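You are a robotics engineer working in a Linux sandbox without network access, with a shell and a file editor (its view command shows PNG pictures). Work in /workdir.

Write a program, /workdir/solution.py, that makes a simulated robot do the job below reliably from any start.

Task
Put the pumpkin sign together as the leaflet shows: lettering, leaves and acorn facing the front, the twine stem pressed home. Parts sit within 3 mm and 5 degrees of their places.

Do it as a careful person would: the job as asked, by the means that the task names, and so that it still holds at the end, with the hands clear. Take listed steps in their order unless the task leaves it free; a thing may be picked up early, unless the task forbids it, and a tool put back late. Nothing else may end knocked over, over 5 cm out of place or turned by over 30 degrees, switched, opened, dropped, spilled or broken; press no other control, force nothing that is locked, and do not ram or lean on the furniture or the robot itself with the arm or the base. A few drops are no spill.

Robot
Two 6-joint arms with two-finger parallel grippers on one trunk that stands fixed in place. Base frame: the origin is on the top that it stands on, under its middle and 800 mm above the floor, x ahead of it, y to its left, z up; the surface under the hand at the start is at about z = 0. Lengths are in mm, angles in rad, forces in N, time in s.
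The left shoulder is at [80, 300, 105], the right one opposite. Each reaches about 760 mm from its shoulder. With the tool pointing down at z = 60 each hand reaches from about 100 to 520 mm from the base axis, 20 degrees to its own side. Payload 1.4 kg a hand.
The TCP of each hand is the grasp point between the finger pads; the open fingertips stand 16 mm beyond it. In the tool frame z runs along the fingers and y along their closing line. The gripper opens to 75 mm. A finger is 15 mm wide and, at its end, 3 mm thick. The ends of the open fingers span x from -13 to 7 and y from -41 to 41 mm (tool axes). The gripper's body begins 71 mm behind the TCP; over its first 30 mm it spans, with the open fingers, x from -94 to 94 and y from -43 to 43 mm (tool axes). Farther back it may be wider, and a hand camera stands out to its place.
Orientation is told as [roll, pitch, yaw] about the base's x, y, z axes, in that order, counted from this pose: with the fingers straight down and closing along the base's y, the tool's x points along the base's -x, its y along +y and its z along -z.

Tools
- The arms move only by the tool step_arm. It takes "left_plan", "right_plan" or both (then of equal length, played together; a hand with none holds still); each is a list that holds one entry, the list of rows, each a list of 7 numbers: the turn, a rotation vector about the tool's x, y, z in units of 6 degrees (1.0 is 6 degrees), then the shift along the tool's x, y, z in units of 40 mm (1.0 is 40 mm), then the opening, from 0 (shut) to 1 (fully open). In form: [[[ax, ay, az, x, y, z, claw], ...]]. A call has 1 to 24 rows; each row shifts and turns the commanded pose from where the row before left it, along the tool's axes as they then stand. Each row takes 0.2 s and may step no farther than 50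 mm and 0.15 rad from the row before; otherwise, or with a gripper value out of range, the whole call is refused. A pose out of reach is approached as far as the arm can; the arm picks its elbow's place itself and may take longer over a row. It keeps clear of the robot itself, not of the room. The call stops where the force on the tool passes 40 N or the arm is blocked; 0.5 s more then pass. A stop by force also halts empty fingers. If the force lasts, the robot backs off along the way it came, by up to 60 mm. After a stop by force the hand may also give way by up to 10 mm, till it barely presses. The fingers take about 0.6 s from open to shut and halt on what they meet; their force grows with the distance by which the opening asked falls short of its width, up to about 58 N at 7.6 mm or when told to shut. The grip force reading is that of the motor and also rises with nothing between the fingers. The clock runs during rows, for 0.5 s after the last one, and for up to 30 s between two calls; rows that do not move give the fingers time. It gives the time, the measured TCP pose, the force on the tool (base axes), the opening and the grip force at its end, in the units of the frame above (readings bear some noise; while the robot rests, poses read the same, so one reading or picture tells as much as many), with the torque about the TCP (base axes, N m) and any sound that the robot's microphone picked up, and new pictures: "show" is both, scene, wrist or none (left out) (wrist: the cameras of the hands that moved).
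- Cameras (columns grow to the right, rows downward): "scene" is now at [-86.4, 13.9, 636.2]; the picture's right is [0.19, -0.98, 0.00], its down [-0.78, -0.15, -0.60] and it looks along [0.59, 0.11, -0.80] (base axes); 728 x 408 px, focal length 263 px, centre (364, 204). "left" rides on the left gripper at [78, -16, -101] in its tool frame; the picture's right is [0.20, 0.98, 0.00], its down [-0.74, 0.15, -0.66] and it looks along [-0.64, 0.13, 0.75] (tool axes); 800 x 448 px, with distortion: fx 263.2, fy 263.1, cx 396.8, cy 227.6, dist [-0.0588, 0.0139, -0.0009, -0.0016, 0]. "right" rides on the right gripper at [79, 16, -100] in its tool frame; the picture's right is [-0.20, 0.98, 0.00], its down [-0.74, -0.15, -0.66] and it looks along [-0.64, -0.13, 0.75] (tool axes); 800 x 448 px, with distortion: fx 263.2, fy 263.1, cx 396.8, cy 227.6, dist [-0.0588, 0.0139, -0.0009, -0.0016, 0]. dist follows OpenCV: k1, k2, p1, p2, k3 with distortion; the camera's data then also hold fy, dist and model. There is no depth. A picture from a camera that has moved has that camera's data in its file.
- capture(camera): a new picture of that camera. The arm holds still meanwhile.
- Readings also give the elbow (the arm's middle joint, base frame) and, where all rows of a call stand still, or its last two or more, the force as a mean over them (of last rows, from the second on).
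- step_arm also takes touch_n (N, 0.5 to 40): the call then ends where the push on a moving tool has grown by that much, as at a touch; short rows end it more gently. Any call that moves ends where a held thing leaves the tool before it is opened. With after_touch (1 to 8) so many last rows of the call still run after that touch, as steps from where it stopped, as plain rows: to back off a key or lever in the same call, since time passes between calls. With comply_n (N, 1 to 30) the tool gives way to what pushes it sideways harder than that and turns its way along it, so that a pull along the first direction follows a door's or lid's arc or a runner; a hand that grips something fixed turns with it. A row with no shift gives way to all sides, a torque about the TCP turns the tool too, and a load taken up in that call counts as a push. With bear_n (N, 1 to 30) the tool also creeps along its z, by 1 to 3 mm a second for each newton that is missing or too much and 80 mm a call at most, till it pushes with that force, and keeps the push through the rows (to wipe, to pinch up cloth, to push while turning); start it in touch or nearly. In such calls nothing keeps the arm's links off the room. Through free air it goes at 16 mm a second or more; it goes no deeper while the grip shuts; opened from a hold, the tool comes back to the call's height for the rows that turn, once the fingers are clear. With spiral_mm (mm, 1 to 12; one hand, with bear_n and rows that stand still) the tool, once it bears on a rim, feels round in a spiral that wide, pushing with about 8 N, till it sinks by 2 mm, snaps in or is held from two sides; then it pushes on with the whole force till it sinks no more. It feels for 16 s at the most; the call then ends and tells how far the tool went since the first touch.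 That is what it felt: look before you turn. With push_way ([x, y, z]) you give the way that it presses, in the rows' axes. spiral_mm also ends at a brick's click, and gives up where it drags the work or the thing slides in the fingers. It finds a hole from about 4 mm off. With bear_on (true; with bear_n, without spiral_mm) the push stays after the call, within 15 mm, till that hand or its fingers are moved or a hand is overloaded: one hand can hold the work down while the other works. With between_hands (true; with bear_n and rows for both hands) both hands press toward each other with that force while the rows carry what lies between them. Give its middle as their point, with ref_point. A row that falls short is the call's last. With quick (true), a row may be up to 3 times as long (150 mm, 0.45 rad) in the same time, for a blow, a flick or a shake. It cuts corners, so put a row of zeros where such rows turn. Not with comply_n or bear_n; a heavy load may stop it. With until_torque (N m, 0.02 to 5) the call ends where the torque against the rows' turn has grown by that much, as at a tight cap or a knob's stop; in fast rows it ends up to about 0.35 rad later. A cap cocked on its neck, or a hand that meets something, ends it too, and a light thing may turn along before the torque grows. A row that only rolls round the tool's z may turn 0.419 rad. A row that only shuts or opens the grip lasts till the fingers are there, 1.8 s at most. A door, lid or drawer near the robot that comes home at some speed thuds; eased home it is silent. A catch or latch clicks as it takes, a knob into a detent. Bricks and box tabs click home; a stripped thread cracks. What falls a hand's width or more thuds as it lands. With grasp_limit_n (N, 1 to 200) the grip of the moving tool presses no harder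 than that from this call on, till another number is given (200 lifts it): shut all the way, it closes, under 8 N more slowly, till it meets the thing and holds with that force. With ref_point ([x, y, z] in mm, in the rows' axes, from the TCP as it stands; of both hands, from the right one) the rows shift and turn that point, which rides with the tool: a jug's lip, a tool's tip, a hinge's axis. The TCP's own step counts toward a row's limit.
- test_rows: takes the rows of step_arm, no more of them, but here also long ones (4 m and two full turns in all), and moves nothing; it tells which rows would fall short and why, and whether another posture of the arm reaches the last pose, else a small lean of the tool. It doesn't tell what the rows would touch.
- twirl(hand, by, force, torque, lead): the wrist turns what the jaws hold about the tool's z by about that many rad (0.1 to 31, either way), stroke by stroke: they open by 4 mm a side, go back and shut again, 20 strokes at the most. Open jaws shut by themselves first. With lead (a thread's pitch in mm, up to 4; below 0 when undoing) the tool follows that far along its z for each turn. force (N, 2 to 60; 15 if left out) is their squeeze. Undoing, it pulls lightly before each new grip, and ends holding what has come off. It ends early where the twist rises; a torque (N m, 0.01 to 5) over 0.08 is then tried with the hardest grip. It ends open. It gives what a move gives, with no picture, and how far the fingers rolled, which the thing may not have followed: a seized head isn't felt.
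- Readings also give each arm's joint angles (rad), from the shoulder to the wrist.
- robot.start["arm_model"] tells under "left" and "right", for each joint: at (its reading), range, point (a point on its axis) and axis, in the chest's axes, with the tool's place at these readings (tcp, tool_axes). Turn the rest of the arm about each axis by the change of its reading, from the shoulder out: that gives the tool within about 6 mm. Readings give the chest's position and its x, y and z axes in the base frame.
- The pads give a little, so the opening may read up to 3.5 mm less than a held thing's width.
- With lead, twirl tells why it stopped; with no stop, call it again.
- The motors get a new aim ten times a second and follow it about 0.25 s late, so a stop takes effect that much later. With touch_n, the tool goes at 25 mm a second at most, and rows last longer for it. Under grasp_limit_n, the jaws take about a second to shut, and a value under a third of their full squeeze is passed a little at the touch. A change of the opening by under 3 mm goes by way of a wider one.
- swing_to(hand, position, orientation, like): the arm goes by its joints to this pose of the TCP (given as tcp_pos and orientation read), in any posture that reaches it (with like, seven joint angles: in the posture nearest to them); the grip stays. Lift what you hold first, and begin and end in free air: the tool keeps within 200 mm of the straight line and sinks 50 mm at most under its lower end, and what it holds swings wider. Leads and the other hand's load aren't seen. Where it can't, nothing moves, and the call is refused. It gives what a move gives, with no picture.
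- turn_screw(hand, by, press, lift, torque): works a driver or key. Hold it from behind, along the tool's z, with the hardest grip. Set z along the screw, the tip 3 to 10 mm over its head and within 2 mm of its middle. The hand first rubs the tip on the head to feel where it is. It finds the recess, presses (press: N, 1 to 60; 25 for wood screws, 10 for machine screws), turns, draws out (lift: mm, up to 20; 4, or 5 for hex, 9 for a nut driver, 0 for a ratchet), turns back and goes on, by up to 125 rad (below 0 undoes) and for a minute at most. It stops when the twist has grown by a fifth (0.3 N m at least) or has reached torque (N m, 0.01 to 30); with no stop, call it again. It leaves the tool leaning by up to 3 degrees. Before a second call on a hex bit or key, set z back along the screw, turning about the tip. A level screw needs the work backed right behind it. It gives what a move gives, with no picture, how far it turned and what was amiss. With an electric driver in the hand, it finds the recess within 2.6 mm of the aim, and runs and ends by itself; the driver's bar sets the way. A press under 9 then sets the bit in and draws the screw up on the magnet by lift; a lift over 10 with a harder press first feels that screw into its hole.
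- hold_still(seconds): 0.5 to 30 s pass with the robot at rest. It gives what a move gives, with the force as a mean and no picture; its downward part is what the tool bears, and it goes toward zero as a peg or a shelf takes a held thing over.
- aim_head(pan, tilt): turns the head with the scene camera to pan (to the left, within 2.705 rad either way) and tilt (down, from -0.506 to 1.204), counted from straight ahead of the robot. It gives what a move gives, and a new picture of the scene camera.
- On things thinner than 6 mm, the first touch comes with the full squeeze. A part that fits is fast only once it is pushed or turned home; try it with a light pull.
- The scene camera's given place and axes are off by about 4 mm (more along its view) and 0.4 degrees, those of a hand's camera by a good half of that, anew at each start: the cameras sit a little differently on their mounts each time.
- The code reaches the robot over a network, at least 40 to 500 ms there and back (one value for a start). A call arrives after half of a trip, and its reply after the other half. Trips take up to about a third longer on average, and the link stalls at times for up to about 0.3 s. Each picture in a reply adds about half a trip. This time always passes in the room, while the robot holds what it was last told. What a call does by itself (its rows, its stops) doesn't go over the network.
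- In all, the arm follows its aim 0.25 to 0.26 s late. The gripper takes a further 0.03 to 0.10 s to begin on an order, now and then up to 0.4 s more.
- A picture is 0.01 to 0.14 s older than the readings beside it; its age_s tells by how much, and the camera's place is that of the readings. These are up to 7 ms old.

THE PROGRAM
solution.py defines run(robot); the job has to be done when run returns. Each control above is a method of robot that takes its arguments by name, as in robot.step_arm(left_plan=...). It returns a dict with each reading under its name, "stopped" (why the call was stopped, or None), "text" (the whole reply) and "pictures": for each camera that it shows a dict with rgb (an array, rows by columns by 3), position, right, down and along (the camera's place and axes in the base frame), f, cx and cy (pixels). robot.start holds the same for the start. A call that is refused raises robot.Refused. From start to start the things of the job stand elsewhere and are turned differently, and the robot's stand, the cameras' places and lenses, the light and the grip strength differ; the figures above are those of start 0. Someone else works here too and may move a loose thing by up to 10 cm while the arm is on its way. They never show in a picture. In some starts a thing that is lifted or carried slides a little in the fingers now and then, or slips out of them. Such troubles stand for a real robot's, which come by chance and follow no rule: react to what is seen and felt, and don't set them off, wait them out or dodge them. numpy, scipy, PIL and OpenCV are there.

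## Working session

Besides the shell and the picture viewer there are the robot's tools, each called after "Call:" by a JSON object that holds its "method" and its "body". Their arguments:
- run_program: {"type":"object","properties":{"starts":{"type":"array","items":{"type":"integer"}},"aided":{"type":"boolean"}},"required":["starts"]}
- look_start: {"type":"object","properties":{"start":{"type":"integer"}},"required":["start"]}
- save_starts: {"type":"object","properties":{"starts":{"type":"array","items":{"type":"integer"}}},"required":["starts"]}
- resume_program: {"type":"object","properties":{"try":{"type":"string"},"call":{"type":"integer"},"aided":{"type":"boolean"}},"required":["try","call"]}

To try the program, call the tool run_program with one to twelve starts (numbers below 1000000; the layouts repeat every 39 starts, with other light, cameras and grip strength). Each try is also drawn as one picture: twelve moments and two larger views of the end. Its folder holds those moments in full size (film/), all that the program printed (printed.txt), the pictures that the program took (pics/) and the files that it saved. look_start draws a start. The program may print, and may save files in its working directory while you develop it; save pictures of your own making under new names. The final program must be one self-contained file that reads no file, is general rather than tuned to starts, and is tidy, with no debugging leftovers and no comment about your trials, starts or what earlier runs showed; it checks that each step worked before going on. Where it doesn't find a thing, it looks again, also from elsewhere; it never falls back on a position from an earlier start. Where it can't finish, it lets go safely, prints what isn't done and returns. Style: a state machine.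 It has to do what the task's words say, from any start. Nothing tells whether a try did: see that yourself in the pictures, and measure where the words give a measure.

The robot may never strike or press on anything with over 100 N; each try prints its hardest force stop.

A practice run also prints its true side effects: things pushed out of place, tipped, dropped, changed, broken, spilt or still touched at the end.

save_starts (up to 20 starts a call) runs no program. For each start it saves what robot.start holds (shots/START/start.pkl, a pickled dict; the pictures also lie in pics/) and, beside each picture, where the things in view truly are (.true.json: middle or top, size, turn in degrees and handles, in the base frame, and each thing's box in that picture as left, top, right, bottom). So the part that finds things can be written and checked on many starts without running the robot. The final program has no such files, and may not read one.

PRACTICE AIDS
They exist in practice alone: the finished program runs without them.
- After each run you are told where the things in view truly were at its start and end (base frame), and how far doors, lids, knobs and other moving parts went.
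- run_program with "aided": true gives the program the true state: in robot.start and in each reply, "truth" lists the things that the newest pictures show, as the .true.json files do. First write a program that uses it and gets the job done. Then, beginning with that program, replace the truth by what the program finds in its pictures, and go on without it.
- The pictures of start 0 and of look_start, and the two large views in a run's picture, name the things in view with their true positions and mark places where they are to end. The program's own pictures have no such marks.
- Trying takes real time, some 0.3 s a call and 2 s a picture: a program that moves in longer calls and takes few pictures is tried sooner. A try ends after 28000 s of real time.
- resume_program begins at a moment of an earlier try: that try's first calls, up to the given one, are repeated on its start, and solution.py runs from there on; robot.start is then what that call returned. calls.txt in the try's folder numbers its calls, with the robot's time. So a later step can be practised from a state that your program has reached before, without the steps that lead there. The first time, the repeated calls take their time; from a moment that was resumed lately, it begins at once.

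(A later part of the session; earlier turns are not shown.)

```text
real 2304 cpu 244 {'aim_head': 3, 'step_arm': 966, 'hold_still': 176, 'capture': 415, 'swing_to': 9}

start 181: the program ran to its end; ended at 1085 s after 603 calls; force stops 0; side effects: none; picture: runs/026_start181/film.png
truly, at the start (base frame, mm): slotted sign foot middle [309.0, -160.0, 16.0], turned -7.0 degrees; pumpkin-shaped sign board middle [352.0, 57.0, 87.0], turned -111.0 degrees; acorn spray middle [545.0, -426.0, 16.0], turned 21.0 degrees; leaf spray middle [247.0, -371.0, 51.0], turned -97.0 degrees; twine stem middle [464.0, -331.0, 10.0], turned -102.0 degrees; mini pumpkin middle [330.0, 345.0, 36.0], turned -5.0 degrees; fabric maple leaf middle [265.0, -563.0, 0.0], its own corners [[306.0, -549.0, 0.0], [228.0, -539.0, 0.0], [219.0, -583.0, 0.0], [304.0, -594.0, 0.0]], 100% lying open; tall foam gourd middle [320.0, 417.0, 75.0], turned -76.0 degrees; mini pumpkin middle [267.0, 330.0, 36.0], turned 118.0 degrees; wooden crate middle [300.0, 410.0, 55.0], turned 0.0 degrees; fabric maple leaf middle [332.0, -651.0, 0.0], its own corners [[334.0, -695.0, 0.0], [366.0, -622.0, 0.0], [326.0, -601.0, 0.0], [292.0, -680.0, 0.0]], 100% lying open; mini pumpkin middle [540.0, 345.0, 36.0], turned 141.0 degrees; wooden crate middle [510.0, 410.0, 55.0], turned 0.0 degrees; tall foam gourd middle [530.0, 417.0, 75.0], turned 134.0 degrees; fabric maple leaf middle [259.0, -758.0, 0.0], its own corners [[302.0, -759.0, 0.0], [233.0, -722.0, 0.0], [209.0, -760.0, 0.0], [285.0, -800.0, 0.0]], 100% lying open; tall foam gourd middle [490.0, 492.0, 76.0], turned 39.0 degrees
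truly, at the end (base frame, mm): slotted sign foot middle [183.0, 5.0, 16.0], turned 90.0 degrees; pumpkin-shaped sign board middle [183.0, 5.0, 92.0], turned -90.0 degrees; acorn spray middle [176.0, 61.0, 198.0], turned -90.0 degrees; leaf spray middle [183.0, -51.0, 198.0], turned -90.0 degrees; twine stem middle [183.0, 5.0, 178.0], turned 13.0 degrees; tall foam gourd middle [320.0, 417.0, 75.0], turned -76.0 degrees; wooden crate middle [300.0, 410.0, 55.0], turned 0.0 degrees; mini pumpkin middle [267.0, 330.0, 36.0], turned 118.0 degrees; sign trimmings board middle [307.0, -378.0, 13.0], turned -97.0 degrees; mini pumpkin middle [330.0, 345.0, 36.0], turned -5.0 degrees; fabric maple leaf middle [265.0, -563.0, 0.0], its own corners [[306.0, -549.0, 0.0], [228.0, -539.0, 0.0], [219.0, -583.0, 0.0], [304.0, -594.0, 0.0]], 100% lying open; tall foam gourd middle [490.0, 492.0, 76.0], turned 39.0 degrees; fabric maple leaf middle [402.0, -552.0, 0.0], its own corners [[419.0, -592.0, 0.0], [423.0, -514.0, 0.0], [379.0, -508.0, 0.0], [374.0, -593.0, 0.0]], 100% lying open; mini pumpkin middle [477.0, 330.0, 36.0], turned -47.0 degrees; tall foam gourd middle [530.0, 417.0, 75.0], turned 134.0 degrees; wooden crate middle [510.0, 410.0, 55.0], turned 0.0 degrees
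truly, parts that move: right bench drawer slides from 0 (shut) to 360 (open) mm: 0 at the start, 0 to 0 on the way, 0 at the end; lantern door turns from 0 (shut) to 120 (open) degrees: 0 at the start, 0 to 0 on the way, 0 at the end; middle bench drawer slides from 0 (shut) to 360 (open) mm: 0 at the start, 0 to 0 on the way, 0 at the end
the right arm was stopped: stopped in row 9 (right hand): the held thing left the tool; the commanded pose is now the measured one
The sign is put together.
real 2308 cpu 208 {'aim_head': 4, 'step_arm': 1024, 'hold_still': 181, 'capture': 444, 'swing_to': 2}

start 160: the program ran to its end; ended at 783 s after 509 calls; force stops 0; side effects: none; picture: runs/026_start160/film.png
truly, at the start (base frame, mm): slotted sign foot middle [378.0, 12.0, 16.0], turned 66.0 degrees; pumpkin-shaped sign board middle [374.0, 244.0, 87.0], turned -97.0 degrees; acorn spray middle [154.0, -121.0, 16.0], turned -72.0 degrees; leaf spray middle [295.0, -261.0, 51.0], turned -80.0 degrees; twine stem middle [394.0, -188.0, 39.0], turned 10.0 degrees; sign trimmings board middle [354.0, -251.0, 13.0], turned -80.0 degrees; mini pumpkin middle [267.0, 480.0, 36.0], turned 118.0 degrees; fabric maple leaf middle [402.0, -402.0, 0.0], its own corners [[419.0, -442.0, 0.0], [423.0, -364.0, 0.0], [379.0, -358.0, 0.0], [374.0, -443.0, 0.0]], 100% lying open; mini pumpkin middle [330.0, 495.0, 36.0], turned -5.0 degrees; sign rest middle [374.0, 244.0, 14.0], turned -97.0 degrees; wooden crate middle [300.0, 560.0, 55.0], turned 0.0 degrees; tall foam gourd middle [320.0, 567.0, 75.0], turned -76.0 degrees; fabric maple leaf middle [265.0, -413.0, 0.0], its own corners [[306.0, -399.0, 0.0], [228.0, -389.0, 0.0], [219.0, -433.0, 0.0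], [304.0, -444.0, 0.0]], 100% lying open; fabric maple leaf middle [517.0, -435.0, 0.0], its own corners [[538.0, -474.0, 0.0], [535.0, -395.0, 0.0], [490.0, -394.0, 0.0], [493.0, -479.0, 0.0]], 100% lying open; mini pumpkin middle [477.0, 480.0, 36.0], turned -47.0 degrees; fabric maple leaf middle [332.0, -501.0, 0.0], its own corners [[334.0, -545.0, 0.0], [366.0, -472.0, 0.0], [326.0, -451.0, 0.0], [292.0, -530.0, 0.0]], 100% lying open
truly, at the end (base frame, mm): slotted sign foot middle [251.0, -6.0, 16.0], turned -90.0 degrees; pumpkin-shaped sign board middle [251.0, -7.0, 92.0], turned -90.0 degrees; acorn spray middle [243.0, 49.0, 198.0], turned -90.0 degrees; leaf spray middle [250.0, -62.0, 198.0], turned -91.0 degrees; twine stem middle [251.0, -7.0, 178.0], turned 39.0 degrees; mini pumpkin middle [267.0, 480.0, 36.0], turned 118.0 degrees; tall foam gourd middle [320.0, 567.0, 75.0], turned -76.0 degrees; mini pumpkin middle [330.0, 495.0, 36.0], turned -5.0 degrees; wooden crate middle [300.0, 560.0, 55.0], turned 0.0 degrees; fabric maple leaf middle [265.0, -413.0, 0.0], its own corners [[306.0, -399.0, 0.0], [228.0, -389.0, 0.0], [219.0, -433.0, 0.0], [304.0, -444.0, 0.0]], 100% lying open; fabric maple leaf middle [332.0, -501.0, 0.0], its own corners [[334.0, -545.0, 0.0], [366.0, -472.0, 0.0], [326.0, -451.0, 0.0], [292.0, -530.0, 0.0]], 100% lying open; fabric maple leaf middle [402.0, -402.0, 0.0], its own corners [[419.0, -442.0, 0.0], [423.0, -364.0, 0.0], [379.0, -358.0, 0.0], [374.0, -443.0, 0.0]], 100% lying open; sign rest middle [374.0, 244.0, 14.0], turned -97.0 degrees; sign trimmings board middle [354.0, -251.0, 13.0], turned -80.0 degrees; fabric maple leaf middle [259.0, -608.0, 0.0], its own corners [[302.0, -609.0, 0.0], [233.0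, -572.0, 0.0], [209.0, -610.0, 0.0], [285.0, -650.0, 0.0]], 100% lying open; fabric maple leaf middle [447.0, -537.0, 0.0], its own corners [[452.0, -581.0, 0.0], [479.0, -507.0, 0.0], [438.0, -488.0, 0.0], [408.0, -568.0, 0.0]], 100% lying open
truly, parts that move: lantern door turns from 0 (shut) to 120 (open) degrees: 0 at the start, 0 to 0 on the way, 0 at the end; middle bench drawer slides from 0 (shut) to 360 (open) mm: 0 at the start, 0 to 0 on the way, 0 at the end
The sign is put together.
real 1900 cpu 202 {'aim_head': 3, 'step_arm': 760, 'hold_still': 146, 'capture': 329}
```

```bash
cd /workdir; ps aux | grep -c "dev/r6"; cat /tmp/r6_1.txt | tail -40; wc -l src/*.py
```

```text
1
24 360,-40 drop le (134 44) gap 7 rest | Dle r(201 -98) | le l1.1> 31s
23 130,-50 drop ac (195 -171) gap 6 foot | ac l1.6> 1s
29 130,10 drop st (335 -229) gap 27 tray | st r2.4 1s
29 130,10 drop st (227 -227) gap 16 tray | Dst r(171 214) | st l2.7 4s
25 180,0 drop le (104 61) gap 3 foot | Dle r(278 -179) | le l1.3> 24s
28 130,-50 drop ac (167 -182) gap 8 foot | NONE ac | NONE ac | NONE ac | NONE ac | NONE ac | NONE ac FAIL 70s
33 160,0 drop le (136 -193) gap 36 tray | Dle l(314 -69) | le l1.4> 17s
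25 190,0 drop ac (307 -109) gap 21 rest | Dac r(360 -203) | ac r1.5> 8s
35 170,0 drop ac (425 113) gap 12 leaflet | Dac l(267 106) | ac r1.5> 10s
17 190,0 drop le (106 -191) gap 8 foot | le l1.3> 14s
31 200,0 drop le (424 -12) gap 9 leaflet | le l1.4> 18s
34 170,0 drop le (174 -222) gap 13 tray | Dle r(311 -30) | le l1.5> 8s
3 140,0 drop st (430 -130) gap 19 leaflet | st r1.9> 1s
30 130,0 drop st (378 66) gap 38 tray | st l2.0 1s
15 220,20 drop ac (431 -53) gap 28 leaflet | Dac r(139 -160) | ac r1.4> 13s
12 230,10 drop ac (89 -194) gap 10 tray | Dac l(382 -51) | ac r1.4> 15s
18 240,0 drop st (206 -142) gap 17 tray | st r2.7 1s
19 130,100 drop ac (246 57) gap 4 tray | ac l1.5> 0s
10 150,0 drop st (429 128) gap 20 acorn spray | st l1.7> 2s
14 190,0 drop le (398 -190) gap 9 tray | Dle r(376 -61) | le l1.3> 20s
7 210,0 drop le (169 -249) gap 23 tray | Dle l(172 -198) | le l1.2> 13s
20 130,40 drop ac (395 203) gap 37 leaflet | Dac l(347 258) | ac l2.9 4s
8 220,0 drop le (450 144) gap 0 leaflet | le l1.3> 15s
23 130,-50 drop st (160 -206) gap 35 foot | st r2.5 1s
10 150,60 drop le (143 -203) gap 17 tray | Dle l(346 167) | le l1.5> 17s
13 170,0 drop ac (262 -195) gap 24 tray | ac r1.5> 16s
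20 130,80 drop st (443 86) gap 14 leaflet | Dst l(359 165) | st r2.1 8s
23 130,-50 drop le (136 -189) gap 21 foot | Dle r(243 -232) | le r0.9> 38s
13 170,0 drop st (171 -203) gap 24 tray | Dst r(366 -83) | st r2.7 4s
34 170,0 drop le (422 -80) gap 8 leaflet | Dle r(315 -45) | le l1.5> 8s
33 160,0 drop le (378 184) gap 2 rest | Dle l(309 -129) | le l1.5> 13s
10 150,60 drop ac (235 68) gap 9 foot | ac l1.1> 18s
11 160,0 drop ac (420 -20) gap 21 leaflet | ac r1.5> 14s
32 220,0 drop le (292 -95) gap 2 foot | Dle r(358 -17) | le l1.6> 14s
12 230,10 drop le (75 -36) gap 1 foot | Dle r(132 -140) | le l1.5> 10s
6 140,0 drop le (175 180) gap 4 rest | NONE le | NONE le | NONE le | Dle r(308 -100) | le l1.4> 24s
6 140,0 drop le (417 170) gap 7 rest | Dle l(225 -111) | le l1.5> 6s
28 130,-50 drop st (477 61) gap 12 leaflet | Dst l(310 -134) | st r2.3 6s
11 160,0 drop le (460 167) gap 10 leaflet | le l1.3> 14s
6 140,0 drop st (451 158) gap 30 leaflet | NONE st | NONE st | NONE st | NONE st | Dst l(289 -127) | st r2.7 24s
    10 src/00_head.py
   186 src/10_geometry.py
    82 src/20_mesh.py
   174 src/30_shapes.py
   123 src/40_belief.py
   376 src/50_vision.py
   207 src/60_arm.py
   213 src/70_room.py
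   188 src/75_grasps.py
   153 src/80_eyes.py
   295 src/85_hands.py
   328 src/90_job.py
  2335 total
```

```bash
cd /workdir; grep -c . /tmp/r6_1.txt; grep FAIL /tmp/r6_1.txt; cat src/00_head.py src/10_geometry.py src/20_mesh.py src/30_shapes.py
```

```text
90
9 130,0 drop le (144 179) gap 1 rest | NONE le | NONE le | NONE le | NONE le | NONE le | NONE le FAIL 7s
28 130,-50 drop ac (167 -182) gap 8 foot | NONE ac | NONE ac | NONE ac | NONE ac | NONE ac | NONE ac FAIL 70s
import contextlib
import itertools
import math
from collections import Counter
from typing import NamedTuple

import cv2
import numpy as np
from scipy.linalg import block_diag
from scipy.spatial.transform import Rotation


# ---------------------------------------------------------------- geometry

X, Y, Z = np.eye(3)
FINGERS_DOWN = np.diag([-1.0, 1.0, -1.0])


def unit(v):
    v = np.asarray(v, float)
    return v / (np.linalg.norm(v, axis=-1, keepdims=True) + 1e-12)


def rot(vector):
    """Rotation matrices of rotation vectors."""
    return Rotation.from_rotvec(np.array(vector, float)).as_matrix()


def rotvec(R):
    return Rotation.from_matrix(R).as_rotvec()


def spin(axis, angle):
    """Rotations about a coordinate axis (0, 1 or 2), for an array of angles."""
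    angle = np.asarray(angle, float)
    i, j = (axis + 1) % 3, (axis + 2) % 3
    R = np.zeros(angle.shape + (3, 3))
    R[..., axis, axis] = 1
    R[..., i, i] = R[..., j, j] = np.cos(angle)
    R[..., j, i] = np.sin(angle)
    R[..., i, j] = -np.sin(angle)
    return R


def frame(R=np.eye(3), p=(0, 0, 0)):
    """Homogeneous transform(s) from rotation(s) and position(s)."""
    R, p = np.asarray(R, float), np.asarray(p, float)
    T = np.zeros(np.broadcast_shapes(R.shape[:-2], p.shape[:-1]) + (4, 4))
    T[..., :3, :3], T[..., :3, 3], T[..., 3, 3] = R, p, 1
    return T


def shift(x=0.0, y=0.0, z=0.0):
    return frame(p=(x, y, z))


def turned(axis, angle):
    return frame(spin(axis, angle))


def upright(x, y, z, yaw):
    return frame(spin(2, yaw), np.stack(np.broadcast_arrays(x, y, z), -1))


def inv(T):
    R = np.swapaxes(T[..., :3, :3], -1, -2)
    return frame(R, -(R @ T[..., :3, 3:])[..., 0])


def carry(T, points):
    """Points taken through transform(s) T."""
    points = np.asarray(points, float)
    place = T[..., :3, 3] if points.ndim == 1 else T[..., None, :3, 3]
    return points @ np.swapaxes(T[..., :3, :3], -1, -2) + place


def nudge(d):
    """The transform(s) of a small step: three shifts, then a rotation vector."""
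    d = np.asarray(d, float)
    return frame(rot(d[..., 3:]), d[..., :3])


def step_between(A, B):
    """The step d for which A @ nudge(d) is B."""
    D = inv(A) @ B
    return np.r_[D[:3, 3], rotvec(D[:3, :3])]


def adjoint(T):
    """Takes a small step in T's own axes to the same step in its parent's axes."""
    R = T[:3, :3]
    return np.block([[R, np.cross(T[:3, 3], R.T).T], [np.zeros((3, 3)), R]])


def blend(A, B, count):
    """Poses on the straight way from A (left out) to B."""
    d = step_between(A, B)
    return np.array([A @ nudge(d * t) for t in np.arange(1, count + 1) / count])


def yaw_of(T):
    return math.atan2(T[1, 0], T[0, 0])


def wrap(angle):
    return (angle + math.pi) % (2 * math.pi) - math.pi


def angle_between(a, b):
    return np.arccos(np.clip(np.sum(unit(a) * unit(b), -1), -1, 1))


def grid(*axes):
    """All combinations of the values, as one flat array for each axis."""
    return [a.ravel() for a in np.meshgrid(*axes, indexing="ij")]


class Kinematics:
    """One arm: turret, shoulder, elbow, wrist pitch, wrist yaw and roll."""

    def __init__(self, model, chest):
        joints = [0, 1, 3, 4, 5, 6]
        point = np.array(model["point"])[joints] + chest
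        at = np.array(model["at"])[joints]
        tcp, axes = np.array(model["tcp"]) + chest, np.array(model["tool_axes"])
        self.base, self.tilt = np.r_[point[0, :2], point[1, 2]], np.eye(3)
        self.offset = np.linalg.norm((point[1] - point[0])[:2])
        self.upper = np.linalg.norm(point[2] - point[1])
        self.fore = np.linalg.norm(point[3] - point[2])
        self.crook = at[1] + at[2] - math.acos((point[3] - point[2])[2] / self.fore)
        knuckle = point[5] + axes[2] * ((point[4] - point[5]) @ axes[2])
        self.hand = axes @ (tcp - knuckle)
        self.link = np.linalg.norm(knuckle - point[3])
        limits = np.array(model["range"])[joints]
        limits[0] = -2.4, 2.4
        limits[2, 0] = self.crook + 0.1
        limits[4] -= math.pi / 2
        self.low, self.high = limits.T

    def chain(self, q):
        """Tool pose(s), the joints' places and their axes."""
        q = np.asarray(q, float)
        turret = self.tilt @ spin(2, q[..., 0])

        def leaning(angle):
            return np.sin(angle)[..., None] * turret[..., 0] + np.cos(angle)[..., None] * turret[..., 2]

        shoulder = self.base + self.offset * turret[..., 0]
        elbow = shoulder + self.upper * leaning(q[..., 1])
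        wrist = elbow + self.fore * leaning(q[..., 1] + q[..., 2] - self.crook)
        pitched = turret @ spin(1, q[..., 1:4].sum(-1))
        knuckle = wrist + self.link * pitched[..., 2]
        R = pitched @ spin(0, q[..., 4]) @ spin(2, q[..., 5])
        places = np.stack([0 * shoulder + self.base, shoulder, elbow, wrist, knuckle, knuckle], -2)
        axes = np.stack([turret[..., 2]] + [turret[..., 1]] * 3 + [pitched[..., 0], R[..., 2]], -2)
        return frame(R, knuckle + R @ self.hand), places, axes

    def forward(self, q):
        return self.chain(q)[0]

    def jacobian(self, q):
        """The tool's step, in its own axes, for each joint's turn."""
        T, places, axes = self.chain(q)
        R = T[:3, :3]
        return np.c_[np.cross(axes, T[:3, 3] - places) @ R, axes @ R].T

    def torques(self, q, point, lift):
        """The joints' torques with which a point of the tool pulls upwards with that force."""
        T, places, axes = self.chain(q)
        return np.cross(axes, carry(T, point)[..., None, :] - places)[..., 2] * lift

    def inverse(self, T):
        """Joint angles for pose(s) T; a pose too far away gives a stretched elbow."""
        R = self.tilt.T @ T[..., :3, :3]
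        knuckle = (T[..., :3, 3] - self.base) @ self.tilt - R @ self.hand
        turret = np.arctan2(knuckle[..., 1], knuckle[..., 0])
        local = spin(2, -turret) @ R
        pitch = np.arctan2(local[..., 0, 2], local[..., 2, 2]) % (2 * math.pi)
        side = -np.arcsin(np.clip(local[..., 1, 2], -1, 1))
        roll = np.arctan2(local[..., 1, 0], local[..., 1, 1])
        out = np.hypot(knuckle[..., 0], knuckle[..., 1]) - self.offset - self.link * np.sin(pitch)
        up = knuckle[..., 2] - self.link * np.cos(pitch)
        bend = np.arccos(np.clip((out ** 2 + up ** 2 - self.upper ** 2 - self.fore ** 2)
                                 / (2 * self.upper * self.fore), -1, 1))
        lean = np.arctan2(out, up) - np.arctan2(self.fore * np.sin(bend),
                                                self.upper + self.fore * np.cos(bend))
        elbow = bend + self.crook
        return np.stack([turret, lean, elbow, pitch - lean - elbow, side, roll], -1)

    def within_range(self, q):
        return np.clip(q, self.low + 0.015, self.high - 0.015)

    def slack(self, q):
        """How far the posture is from the nearest joint limit or the stretched elbow."""
        ends = np.minimum(q - self.low, self.high - q).min(-1)
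        return np.minimum(ends, q[..., 2] - self.low[2] - 0.1)


# ---------------------------------------------------------------- meshes

class Mesh:
    """A surface made of lofts: (material, rings), each ring a closed row of points."""

    def __init__(self, *lofts):
        self.lofts, corners, materials = lofts, [], []
        for material, rings in lofts:
            rings = np.asarray(rings, float)
            a, d = rings[:-1], rings[1:]
            b, c = np.roll(a, -1, 1), np.roll(d, -1, 1)
            triangles = np.r_[np.stack([a, b, c], 2), np.stack([a, c, d], 2)].reshape(-1, 3, 3)
            corners.append(triangles)
            materials.append(np.full(len(triangles), material))
        corners, materials = np.concatenate(corners), np.concatenate(materials)
        normals = np.cross(corners[:, 1] - corners[:, 0], corners[:, 2] - corners[:, 0])
        real = np.linalg.norm(normals, axis=1) > 1e-6
        self.corners, self.materials, self.normals = corners[real], materials[real], unit(normals[real])
        self.points, index = np.unique(self.corners.reshape(-1, 3).round(4) + 0.0, axis=0, return_inverse=True)
        sides = {}
        for face, (i, j, k) in enumerate(index.reshape(-1, 3)):
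            for a, b in ((i, j), (j, k), (k, i)):
                sides.setdefault((min(a, b), max(a, b)), []).append(face)
        self.ends = self.points[np.array(list(sides))]
        self.faces = np.array([(faces[0], faces[-1]) for faces in sides.values()])
        self.middle = (self.points.min(0) + self.points.max(0)) / 2
        self.radius = np.linalg.norm(self.points - self.middle, axis=1).max()

    def edges(self, eye, spacing):
        """Points on the outline and creases as seen from eye, about spacing (rad) apart.

        Gives their places, their directions, their faces and which lie on the outline.
        """
        facing = np.sum(self.normals * (eye - self.corners[:, 0]), 1) > 0
        first, second = self.faces.T
        outline = (facing[first] != facing[second]) | (first == second)
        sharp = np.sum(self.normals[first] * self.normals[second], 1) < 0.6
        drawn = np.nonzero(outline | (sharp & facing[first]))[0]
        a, b = self.ends[drawn, 0], self.ends[drawn, 1]
        span = angle_between(a - eye, b - eye) + 1e-9
        total = np.cumsum(span)
        marks = np.arange(min(spacing, total[-1]) / 2, total[-1], spacing)
        k = np.searchsorted(total, marks)
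        places = b[k] + (a - b)[k] * ((total[k] - marks) / span[k])[:, None]
        face = np.where(facing[first], first, second)[drawn[k]]
        return places, unit(b - a)[k], face, outline[drawn[k]]


def hidden(points, corners, margin=0.6):
    """Which points lie behind a triangle; all in a camera's frame."""
    if not len(points) or not len(corners):
        return np.zeros(len(points), bool)
    a, b, c = corners[:, 0], corners[:, 1], corners[:, 2]
    dual = np.stack([np.cross(b, c), np.cross(c, a), np.cross(a, b)])
    dual /= (np.sum(dual[0] * a, 1) + 1e-9)[:, None]
    weights = (points - margin * unit(points)).astype(np.float32) @ dual.transpose(0, 2, 1).astype(np.float32)
    return ((weights.min(0) > 0) & (weights.sum(0) > 1)).any(1)


def rounded(length, width, radius, z):
    """A ring: a rectangle with rounded corners, at height z."""
    turn = np.add.outer(np.arange(4), np.linspace(0, 1, 4)).ravel() * math.pi / 2
    signs = np.repeat([[1, 1], [-1, 1], [-1, -1], [1, -1]], 4, 0)
    flat = signs * (np.array([length, width]) / 2 - radius) + radius * np.c_[np.cos(turn), np.sin(turn)]
    return np.c_[flat, np.full(16, z)]


def lathe(profile, place=(0, 0, 0), sides=18):
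    """Rings of a body of revolution about z, from (radius, height) pairs."""
    turn = np.arange(sides) * 2 * math.pi / sides
    return np.array([np.c_[r * np.cos(turn), r * np.sin(turn), np.full(sides, z)] for r, z in profile]) + place


def capped(*rings):
    """The rings with both ends closed."""
    return [0 * rings[0] + rings[0].mean(0), *rings, 0 * rings[-1] + rings[-1].mean(0)]


def slab(length, width, radius, height):
    return capped(rounded(length, width, radius, 0), rounded(length, width, radius, height))


# ---------------------------------------------------------------- the kit and the gripper

GREY, TAN, TWINE, BLUE, CREAM, PAPER, BROWN, PLAIN, DARK = range(9)
PEG = 18.0
TAB = 20.0
FOOT_TOP, REST_TOP, TRAY_TOP = 32.0, 27.0, 25.0
STEM_TOP = 46.0
HOLES = {"stem": (0.0, 0.0, 152.0), "acorn spray": (-46.0, 0.0, 160.0), "leaf spray": (46.0, 0.0, 160.0)}
LEAFLET_LEAN = 0.535
TRIMMINGS = "leaf spray", "acorn spray", "stem"
WEIGHTS = {"foot": 9.5, "board": 2.5, "stem": 0.2, "acorn spray": 0.1, "leaf spray": 0.1}


class Shape(Mesh):
    """A mesh with boxes (lowest and highest corner) that stand in for it as an obstacle."""

    def __init__(self, boxes, *lofts):
        super().__init__(*lofts)
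        low, high = np.array(boxes, float).transpose(1, 0, 2)
        self.boxes, self.halves = frame(p=(low + high) / 2), (high - low) / 2
        share = np.linspace(0, 1, 12)[:, None, None]
        dots = (self.ends[:, 0] * share + self.ends[:, 1] * (1 - share)).reshape(-1, 3)
        dots = dots[np.argsort(-np.linalg.norm(dots - self.middle, axis=1))]
        self.dots = dots[np.unique(np.floor(dots * 4 / self.radius), axis=0, return_index=True)[1]]


def block(material, length, width, radius, height):
    box = (-length / 2, -width / 2, 0), (length / 2, width / 2, height)
    return Shape([box], (material, slab(length, width, radius, height)))


def foot_shape():
    rings = slab(169.7, 77.7, 5.4, FOOT_TOP)[:-1]
    rings += [rounded(82, 19.1, 0, FOOT_TOP), rounded(82, 19.1, 0, 10), rounded(0, 0, 0, 10)]
    walls = [((-85, -39, 0), (85, -9.5, FOOT_TOP)), ((-85, 9.5, 0), (85, 39, FOOT_TOP)), ((-41, -10, 0), (41, 10, 10)),
             ((-85, -10, 0), (-41, 10, FOOT_TOP)), ((41, -10, 0), (85, 10, FOOT_TOP))]
    return Shape(walls, (GREY, rings))


def board_shape():
    """The pumpkin, lettered towards -y, with its origin under the tab."""
    half = np.array([(40, 0), (40, TAB), (69.5, TAB), (81.2, 28.7), (91, 42.2), (97.6, 56.2), (101.7, 71.3),
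                     (103.2, 87.4), (102.2, 101.7), (99, 116.3), (93.3, 130.2), (84.6, 143.5), (72.9, 154.3),
                     (62, 160), (28.7, 160), (22.8, 157.3), (14.9, 152)])
    x, z = np.r_[half, half[::-1] * [-1, 1]].T
    back, front = np.c_[x, 0 * x + 9, z], np.c_[x, 0 * x - 9, z]
    boxes = [((-62, -9, TAB), (62, 9, 160)), ((-88, -9, TAB), (88, 9, 150)), ((-103, -9, 35), (103, 9, 130))]
    holes = [(PLAIN, lathe([(3.57, 0.1), (0, 0.1)], place, 12)) for place in HOLES.values()]
    return Shape(boxes, (BROWN, capped(back, front)), *holes)


def peg():
    return PLAIN, lathe([(0, -PEG), (2, -PEG), (3, 1 - PEG), (3, 0)], sides=12)


def stem_shape():
    """The twine stem, with its origin where the peg begins."""
    body = lathe([(0, 0), (11.6, 0), (8.65, STEM_TOP), (0, STEM_TOP)])
    return Shape([((-11, -11, 0), (11, 11, STEM_TOP))], (TWINE, body), peg())


def spray_shape(material, side):
    """Three maple leaves that fan out to one side of a collar; the cream ones bear an acorn."""
    half = np.array([(0, -3, 39.1), (4.7, -2, 31.3), (7, -1.4, 25.7), (12.2, -2.2, 26.6), (8.7, -0.4, 9.6),
                     (23, -3.1, 18.1), (21.7, -3, 10.1), (28.2, -4.6, 11.6), (20.6, -2.2, 0.2),
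                     (23.4, -3.1, -2.5), (12.8, -0.7, -8.1), (15.2, -1.5, -13.3), (0, 0.5, -11.8)])
    rim = np.r_[half, half[-2:0:-1] * [-1, 1, 1]] @ spin(0, -0.026).T
    lofts = [peg(), (TWINE, lathe([(0, 0), (7.55, 0), (7.55, 14), (0, 14)], sides=14))]
    for angle, scale, stalk, depth in (0.087, 1, 18.1, -1.3), (0.505, 0.96, 18.4, 0.95), (0.939, 0.924, 19, 3.45):
        leaf = (np.array([0 * rim, rim * scale]) + (0, depth, stalk)) @ spin(1, angle).T
        lofts.append((material, (leaf + (0, 0, 14)) * (side, 1, 1)))
    boxes = [((-2.7, -2.7, -PEG), (2.7, 2.7, 0)), ((-6.8, -6.8, 0), (6.8, 6.8, 14)),
             ((9.5 * side - 34.5, -6, 18), (9.5 * side + 34.5, 4, 68)), ((26 * side - 13, 0, 8), (26 * side + 13, 3, 18))]
    if material == CREAM:
        nut = [(0, 13.7), (4, 17.2), (7.9, 21.4), (9.3, 31.4), (10.5, 33.8), (9.4, 39.5), (0, 39.6)]
        lofts.append((PLAIN, lathe(nut, (-2.8, -12.1, 0), 12)))
        boxes.append(((-12, -22, 16), (7, 0, 39)))
    return Shape(boxes, *lofts)


def leaflet_shape():
    """The leaflet's sheet in its own plane, with the stand behind it."""
    rim = np.array([(-210, 0, 0), (210, 0, 0), (210, 0, 303), (-210, 0, 303)], float)
    return Shape([((-210, 0, -30), (210, 166, 303))], (PAPER, [0 * rim + rim.mean(0), rim]))


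def finger_shape(side):
    """One finger in the tool's axes, with its pad at y = 0."""
    cuts = [(-62, -97, 2.3, 25), (-54, -97, 2, 24.7), (-30, -45, 2, 14.4), (-11.6, -25.3, 0, 7.2),
            (0, -17.5, 0, 5.1), (12, -7, 0, 3), (15.5, -3.5, 0, 2.4)]
    rings = np.array([[(7.3, inner, z), (7.3, outer, z), (back, min(outer, inner + 12), z), (back, inner, z)]
                      for z, back, inner, outer in cuts])
    return Mesh((DARK, capped(*rings[:, ::side] * (1, side, 1))))


def finger_pair(width):
    return Mesh(*((DARK, np.array(FINGERS[side].lofts[0][1]) + side * width / 2 * Y) for side in FINGERS))


FOOT, BOARD, STEM, LEAFLET = foot_shape(), board_shape(), stem_shape(), leaflet_shape()
ACORN_SPRAY, LEAF_SPRAY = spray_shape(CREAM, -1), spray_shape(BLUE, 1)
REST, TRAY = block(TAN, 220, 120, 7.5, REST_TOP), block(TAN, 170, 190, 7.6, TRAY_TOP)
LADEN = {name: Mesh(*shape.lofts, (BROWN, np.array(BOARD.lofts[0][1]) + (top - TAB) * Z))
         for name, shape, top in (("rest", REST, REST_TOP), ("foot", FOOT, FOOT_TOP))}
FINGERS = {side: finger_shape(side) for side in (1, -1)}
PALM = Mesh((DARK, np.array(slab(110, 92, 0, 38)) + (-45, 0, -90)))

HAND_MIDDLE, HAND_WEIGHT = (-25, 0, -125), 12.0

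# Balls (x, y, z, radius) that cover a finger, and the rest of the hand.
FINGER_BALLS = np.array([(5, 1.3, 13.5, 2.3), (-2, 1.3, 13.5, 2.3), (4, 2, 6, 3), (-9, 2, 6, 3), (4, 3, -3, 4),
                         (-16, 3, -3, 4), (2, 4, -14, 6), (-23, 4, -14, 6), (0, 7, -28, 9), (-18, 7, -28, 9),
                         (-36, 7, -28, 9), (-3, 13, -50, 14), (-30, 13, -50, 14), (-58, 11, -48, 14),
                         (-86, 12, -56, 14)])
HAND_BALLS = np.array([(x, y, -74, 21) for x in (-10, -45, -82) for y in (-27, 0, 27)]
                      + [(-44, 0, -105, 36), (-44, 0, -135, 36), (10, 0, -108, 14), (45, 0, -108, 18)], float)


class Habit(NamedTuple):
    """How a thing shows from afar (colour, its middle and size) and the ways that it may lie on a surface."""
    material: int
    anchor: tuple
    size: float
    stances: np.ndarray
    rise: float = 0.3
    tilt: float = 0.002

    def looseness(self, T, slide, turn):
        """The covariance of a pose T that is free to slide and turn on the table."""
        level = frame(T[:3, :3].T, self.anchor)
        rise, tilt = (min(self.rise, 0.5), min(self.tilt, 0.04)) if T[2, 2] > 0.99 else (self.rise, self.tilt)
        return sigmas_about(level, (slide, slide, rise), (tilt, tilt, turn))


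def all_round(poses, yaws=np.arange(12) * math.pi / 6):
    return np.array([turned(2, yaw) @ T for T in poses for yaw in yaws])


def tumbled(shape, count=40):
    """The shape resting on the table in all manner of tilts."""
    k = np.arange(count) + 0.5
    poses = turned(0, np.arccos(1 - 2 * k / count)) @ turned(2, k * 2.39996)
    return [shift(z=-carry(T, shape.points)[:, 2].min()) @ T for T in poses]


def resting(up, height):
    """The pose in which a thing's own direction up points upwards."""
    return shift(z=height) @ frame(rot(unit(np.cross(up, Z)) * angle_between(up, Z)))


def spray_stances(shape, *usual):
    fine = np.arange(24) * math.pi / 12
    return np.r_[all_round(tumbled(shape)), all_round([np.eye(4), *usual], fine)]


HALF_TURN = np.arange(9) * math.pi / 9
HABITS = {
    "leaflet": Habit(PAPER, (0, 0, 150), 300,
                     all_round([shift(z=3) @ turned(0, -LEAFLET_LEAN)], (-1.8, -1.57, -1.3)), 4, 0.015),
    "tray": Habit(TAN, (0, 0, 20), 150, all_round([np.eye(4)], HALF_TURN - math.pi)),
    "rest": Habit(TAN, (0, -25, 20), 130, all_round([np.eye(4)], HALF_TURN - math.pi)),
    "foot": Habit(GREY, (0, 0, 25), 100, all_round([np.eye(4)], HALF_TURN - math.pi)),
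    "board": Habit(BROWN, (0, 0, 90), 150,
                   all_round([shift(z=14) @ turned(0, side * math.pi / 2) for side in (1, -1)]), 10, 0.12),
    "stem": Habit(TWINE, (0, 0, 22), 30, np.r_[
        all_round([shift(z=11.6) @ turned(0, 1.635)]), [np.eye(4), shift(z=PEG), shift(z=STEM_TOP) @ turned(0, math.pi)]],
        2, 0.05),
    "acorn spray": Habit(CREAM, (-9, 0, 42), 50, spray_stances(
        ACORN_SPRAY, resting((-0.64, 0.71, 0.3), 9), resting((0.34, 0.85, 0.41), 11), resting((0, -1, -0.16), 9.7)),
        5, 0.2),
    "leaf spray": Habit(BLUE, (9, 0, 42), 50, spray_stances(LEAF_SPRAY), 5, 0.2),
}
```

```bash
cd /workdir; cat src/85_hands.py
```

```text
# ---------------------------------------------------------------- handling

class Hands:
    """Picks parts up, passes them over and sets them down."""

    def __init__(self, room, eyes):
        self.room, self.eyes = room, eyes

    def reach(self, arm, T):
        self.room.travel(arm, arm.kinematics.inverse(T))

    def take(self, arm, part, grasp):
        """Closes in on the part, correcting by sight, and shuts the fingers on it.

        Seen edge-on a part may not show; that ends the first try only, and it is then looked at afresh.
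        """
        planned, offered = part.pose(), isinstance(part.parent, Arm)
        wary = not offered and len(part.flops) < 2
        arm.grip(grasp.opening)
        self.reach(arm, planned @ grasp.pose @ shift(z=-APPROACH))
        for back in (APPROACH - 5, 22, 8)[not offered:]:
            if part in self.eyes.look(arm).missed and wary and part in self.eyes.look(arm).missed:
                raise Trouble(f"the {part.name} is not where it was")
            if np.linalg.norm(carry(planned, part.shape.middle) - part.middle()) > (40 if offered else 15):
                raise Trouble(f"the {part.name} has moved")
            arm.settle(part.pose() @ grasp.pose @ shift(z=-back), within=1.5, slack=2, tries=3)
        arm.settle(part.pose() @ grasp.pose, within=1.2, tries=4)
        miss = step_between(part.pose() @ grasp.pose, arm.pose())
        if np.linalg.norm(miss[:3]) > 6:
            raise Trouble(f"the {arm.name} hand does not get to the {part.name}")
        arm.grip(0)
        log("take", arm.name, part.name, "width", arm.width, grasp.width, "miss", miss)
        if not arm.holds(grasp):
            arm.grip(grasp.opening)
            raise Trouble(f"the {arm.name} hand has not caught the {part.name}")

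    @staticmethod
    def hold(arm, part, grasp):
        """Notes that the part now rides in this hand."""
        part.restart(inv(grasp.pose), sigmas_about(grasp.pose, (1.5, 1, 1.5), 0.05), arm)
        part.play = sigmas_about(grasp.pose, (2.5, 1, 2.5), (0.08, 0.15, 0.08))
        arm.load, arm.grasp = part, grasp

    @staticmethod
    def let_go(arm):
        """Takes the strain out of the arm and opens the fingers."""
        arm.exert(arm.effort[0], 0)
        arm.slide(arm.pose())
        arm.load = None
        arm.grip(arm.grasp.opening)

    @staticmethod
    def back_off(arm):
        start = arm.pose()
        for back in 12, APPROACH:
            arm.slide(start @ shift(z=-back))

    def look_at_load(self, arm):
        """Sees how a part sits in the fingers; the head sees the board's face better than the hand does."""
        self.eyes.look(arm)
        if arm.load.name == "board":
            self.eyes.look()

    def lift(self, arm):
        """Raises what the hand holds straight up, and on by as much as that has slid down in the fingers."""
        part = arm.load
        goal = part.bottom() + RISE[part.name]
        for _ in range(3):
            start, rise = arm.pose(), goal - part.bottom()
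            if rise < 4:
                break
            arm.bear()
            for height in np.arange(4, rise, 8):
                arm.slide(shift(z=height) @ start)
            arm.settle(shift(z=rise + 2) @ start, within=2.5, slack=9, tries=3)
            log("lifted", (arm.pose() - start)[:3, 3], arm.force, arm.width)
            self.look_at_load(arm)

    def grab(self, arm, part, grasp):
        part.flops.append((arm, part.pose() @ grasp.pose))
        self.eyes.stow(self.room.other(arm))
        self.take(arm, part, grasp)
        self.hold(arm, part, grasp)
        part.flops.pop()
        part.graze = 0.0

    def hand_over(self, giver, grasp, T):
        part, taker = giver.load, self.room.other(giver)
        self.eyes.stow(taker)
        self.reach(giver, T @ inv(part.local))
        giver.settle(T @ inv(part.local), within=3, tries=2)
        self.look_at_load(giver)
        faces = [unit(way * T[:3, 1] + 0.5 * Z - 0.3 * (T @ grasp.pose)[:3, 2]) for way in (1, -1)]
        for sides in sorted(faces, key=lambda face: -face[2]), [-(T @ grasp.pose)[:3, 2]], [Z]:
            distance = 260 if part.name == "board" else 150
            if self.eyes.station(taker, part.middle(), distance, sides, (part,)) and part in self.eyes.look(taker).seen:
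                break
        self.take(taker, part, grasp)
        self.let_go(giver)
        self.hold(taker, part, grasp)
        taker.bear()
        self.back_off(giver)
        self.eyes.look(giver)
        self.eyes.look(taker)

    def set_down(self, arm, T):
        """Puts what the hand holds on the table, at T."""
        part, habit = arm.load, HABITS[arm.load.name]
        self.reach(arm, shift(z=RISE[part.name]) @ T @ inv(part.local))
        self.eyes.look(arm)
        arm.settle(shift(z=7) @ T @ inv(part.local), part.local[:3, 3], 2, tries=3)
        arm.slide(shift(z=-1) @ T @ inv(part.local), pace=0.1)
        arm.exert(arm.effort[0], -0.5)
        arm.slide(shift(z=-3) @ T @ inv(part.local), pace=0.1)
        log("set down", step_between(T, part.pose()), arm.force)
        self.let_go(arm)
        T = nearest_stance(T, part.pose(), habit.anchor)
        part.restart(T, habit.looseness(T, 4, 0.06))
        part.play = habit.looseness(T, 6, 0.12)
        self.back_off(arm)
        self.eyes.look(arm)

    def twist(self, arm, T):
        """Turns a held trimming in the hole that it stands in, until it stands as T does."""
        part, start = arm.load, arm.load.pose()
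        turn = wrap(yaw_of(T) - yaw_of(start))
        for angle in np.linspace(0, turn, int(abs(turn) / 0.2) + 2)[1:]:
            arm.slide(shift(z=1) @ start @ turned(2, angle) @ inv(part.local))
        self.let_go(arm)
        habit = HABITS[part.name]
        T = nearest_stance(T, part.pose(), (0, 0, 0))
        part.restart(T, habit.looseness(T, 2, 0.1))
        part.play = habit.looseness(T, 6, 0.12)
        self.back_off(arm)
        self.eyes.look(arm)

    def disengage(self, arm):
        """Brings a hand clear of what it was at, and lets go of the idea of a load that has slipped out."""
        part, arm.bound_for = arm.load, ()
        if part and not arm.holds(arm.grasp):
            part.fix_to(None, part.play)
            part.known, part.dropped_at, arm.load = False, part.middle(), None
        arm.bear()
        if not arm.load and arm.width > arm.opening + 1.5:
            arm.grip(min(arm.width + 16, FULL_OPENING))
        here, gap = arm.pose(), self.room.gap(arm, arm.joints())
        ways = [here @ shift(z=-APPROACH), shift(z=30) @ here, shift(z=15) @ here]
        for T in ways[bool(arm.load):] if gap < ROOMY or part else ():
            q = arm.kinematics.inverse(T)
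            if arm.kinematics.slack(q) > 0.02 and self.room.gap(arm, q) > min(gap - 2, ROOMY):
                arm.slide(blend(here, T, 3)[0])
                arm.slide(T)
                break


class Fitting:
    """Puts a held part's peg or tab into its host, where it rests at seat. The other hand watches."""

    def __init__(self, hands, arm, host, seat):
        self.hands, self.eyes, self.arm, self.host, self.seat = hands, hands.eyes, arm, host, seat
        self.part, self.watcher = arm.load, hands.room.other(arm)
        self.is_board = self.part.name == "board"
        self.depth, self.tip = (TAB, np.zeros(3)) if self.is_board else (PEG, -PEG * Z)
        self.drift, arm.heard = np.zeros(2), ""

    def tool(self, height, aside=(0, 0)):
        """The tool's pose that has the part so high above its seat."""
        return self.host.pose() @ shift(*aside, height) @ self.seat @ inv(self.part.local)

    def offset(self):
        """Where the tip is, counted from where it is to end."""
        return carry(self.part.seen_from(self.host)[0], self.tip) - carry(self.seat, self.tip)

    def watch(self):
        """Looks through both hands' cameras. Gives the things that either has seen."""
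        seen = {*self.eyes.look(self.watcher).seen, *self.eyes.look(self.arm).seen}
        log("   at", self.offset(), np.degrees(step_between(self.seat, self.part.seen_from(self.host)[0])[3:]), self.arm.force)
        return seen

    def post_watcher(self):
        """Finds the watcher a place from which it sees both the part and the host. Gives the things seen."""
        arm, side, seen = self.arm, self.watcher.side, set()
        arm.bound_for = arm.kinematics.inverse(np.array([self.tool(0), self.tool(0) @ shift(z=-APPROACH)]))
        mouth = carry(self.host.pose() @ self.seat, self.tip + (self.depth + 12) * Z)
        sides = [(1, 0, 0.7), (1, 0.7 * side, 0.8), (-1, 0, 0.5), (-0.6, side, 0.7)]
        for first in range(len(sides)):
            if not self.eyes.station(self.watcher, mouth, 200 if self.is_board else 135, sides[first:], (self.host, self.part)):
                break
            log("watcher", self.eyes.hands[self.watcher].pose()[:3, 3] - mouth)
            view = self.eyes.look(self.watcher)
            seen.update(view.seen)
            if self.part in view.seen and self.host in view.seen:
                break
        arm.bound_for = ()
        return seen

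    def approach(self):
        self.eyes.stow(self.watcher)
        self.eyes.look()
        path = self.hands.room.route(self.arm, self.arm.kinematics.inverse(self.tool(self.depth + 70)), [ROOMY])
        if path:
            self.arm.follow(path)
            self.hands.look_at_load(self.arm)
        above = self.tool(self.depth + 22)
        self.hands.reach(self.arm, above)
        self.arm.settle(above, within=3, slack=5, tries=2)
        seen = self.post_watcher()
        if self.is_board:
            seen.update(self.eyes.look().seen)
        if not {self.part, self.host} <= seen | self.watch():
            raise Trouble(f"the {self.part.name} or the {self.host.name} is not where it should be")
        if np.linalg.norm(self.offset()[:2]) > 25:
            raise Trouble(f"the {self.host.name} has moved")
        self.arm.settle(self.tool(self.depth + 11), carry(self.part.local, self.tip), 1.5, 3, 3)
        self.watch()

    def enter(self, aside):
        """Lines up just over the mouth and comes down lightly; on the rim it circles. Tells whether it is in."""
        arm = self.arm
        for _ in range(3):
            arm.settle(self.tool(self.depth + 2.5, aside), carry(self.part.local, self.tip), 0.6, 2.5)
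            self.watch()
            if np.linalg.norm(self.offset()[:2] - aside) < 0.8:
                break
        bias = self.drift
        for step, sunk in enumerate([-0.5, 2, 4.5] + [7] * 11):
            circling = max(min(step - 3, 1.5), 0) * np.array([math.cos(2.2 * step), math.sin(2.2 * step)])
            arm.slide(self.tool(self.depth - sunk, aside + bias + circling))
            error = aside - self.offset()[:2]
            log("  down", sunk, self.offset(), bias, arm.force)
            if step == 1:
                self.drift = np.clip(0.5 * self.drift + 0.5 * (bias + error), -2, 2)
            if self.offset()[2] < self.depth - 4.5:
                break
            bias = np.clip(bias + 0.4 * error, -4, 4)
        self.touched()
        return self.inside()

    def inside(self):
        return self.offset()[2] < self.depth - 3.5 and np.linalg.norm(self.offset()[:2]) < 5

    def touched(self):
        """Looks afresh, since contact may have shifted the part in the fingers."""
        self.arm.shake(1, 0.002)
        self.part.loosen(self.part.play / 9)
        self.watch()

    def insert(self):
        self.approach()
        for aside in np.array([(0, 0), (0, 0), (0, 0), (0, 0.8), (0, -0.8), (1, 0), (-1, 0), (0, 1.6), (0, -1.6)]):
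            if self.enter(aside):
                break
        else:
            raise Trouble(f"the {self.part.name} does not go in")
        for height in np.arange(min(self.offset()[2], self.depth - 5) - 3, 2, -3):
            self.arm.slide(self.tool(height))
            log("  in", height, self.offset(), self.arm.force)

    def check_inside(self):
        """Makes sure that the part is in its hole; if it seems not to be, looks again from elsewhere."""
        self.touched()
        if not self.inside():
            self.eyes.look()
            self.post_watcher()
            self.watch()
        if not self.inside():
            raise Trouble(f"the {self.part.name} is not in its hole")

    def snapped(self):
        return self.part.name == "stem" and "snap" in self.arm.heard

    def press(self):
        """Squares the part up and pushes it ever harder until it is home; the stem snaps in there."""
        arm, part = self.arm, self.part
        self.check_inside()
        arm.slide(self.tool(2))
        for force in (3, 6, 10, 15) if part.name == "stem" else (3, 6, 9):
            arm.exert(carry(part.local, self.tip), -force)
            arm.slide(self.tool(0))
            log("  push", force, self.offset(), arm.force)
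            self.check_inside()
            if self.offset()[2] < 1 and (part.name != "stem" or (self.snapped() and force > 3)):
                break

    def release(self):
        """Lets go of the part in its hole and looks at how it sits. Gives the things seen."""
        arm, part = self.arm, self.part
        self.hands.let_go(arm)
        pivot = frame(p=self.tip + self.depth / 2 * Z)
        part.play = sigmas_about(pivot, (1, 1, 3), (0.04, 0.04, 0.02 if self.is_board else 0.2))
        part.restart(self.seat, part.play / 4, self.host)
        self.hands.back_off(arm)
        return self.watch()
```

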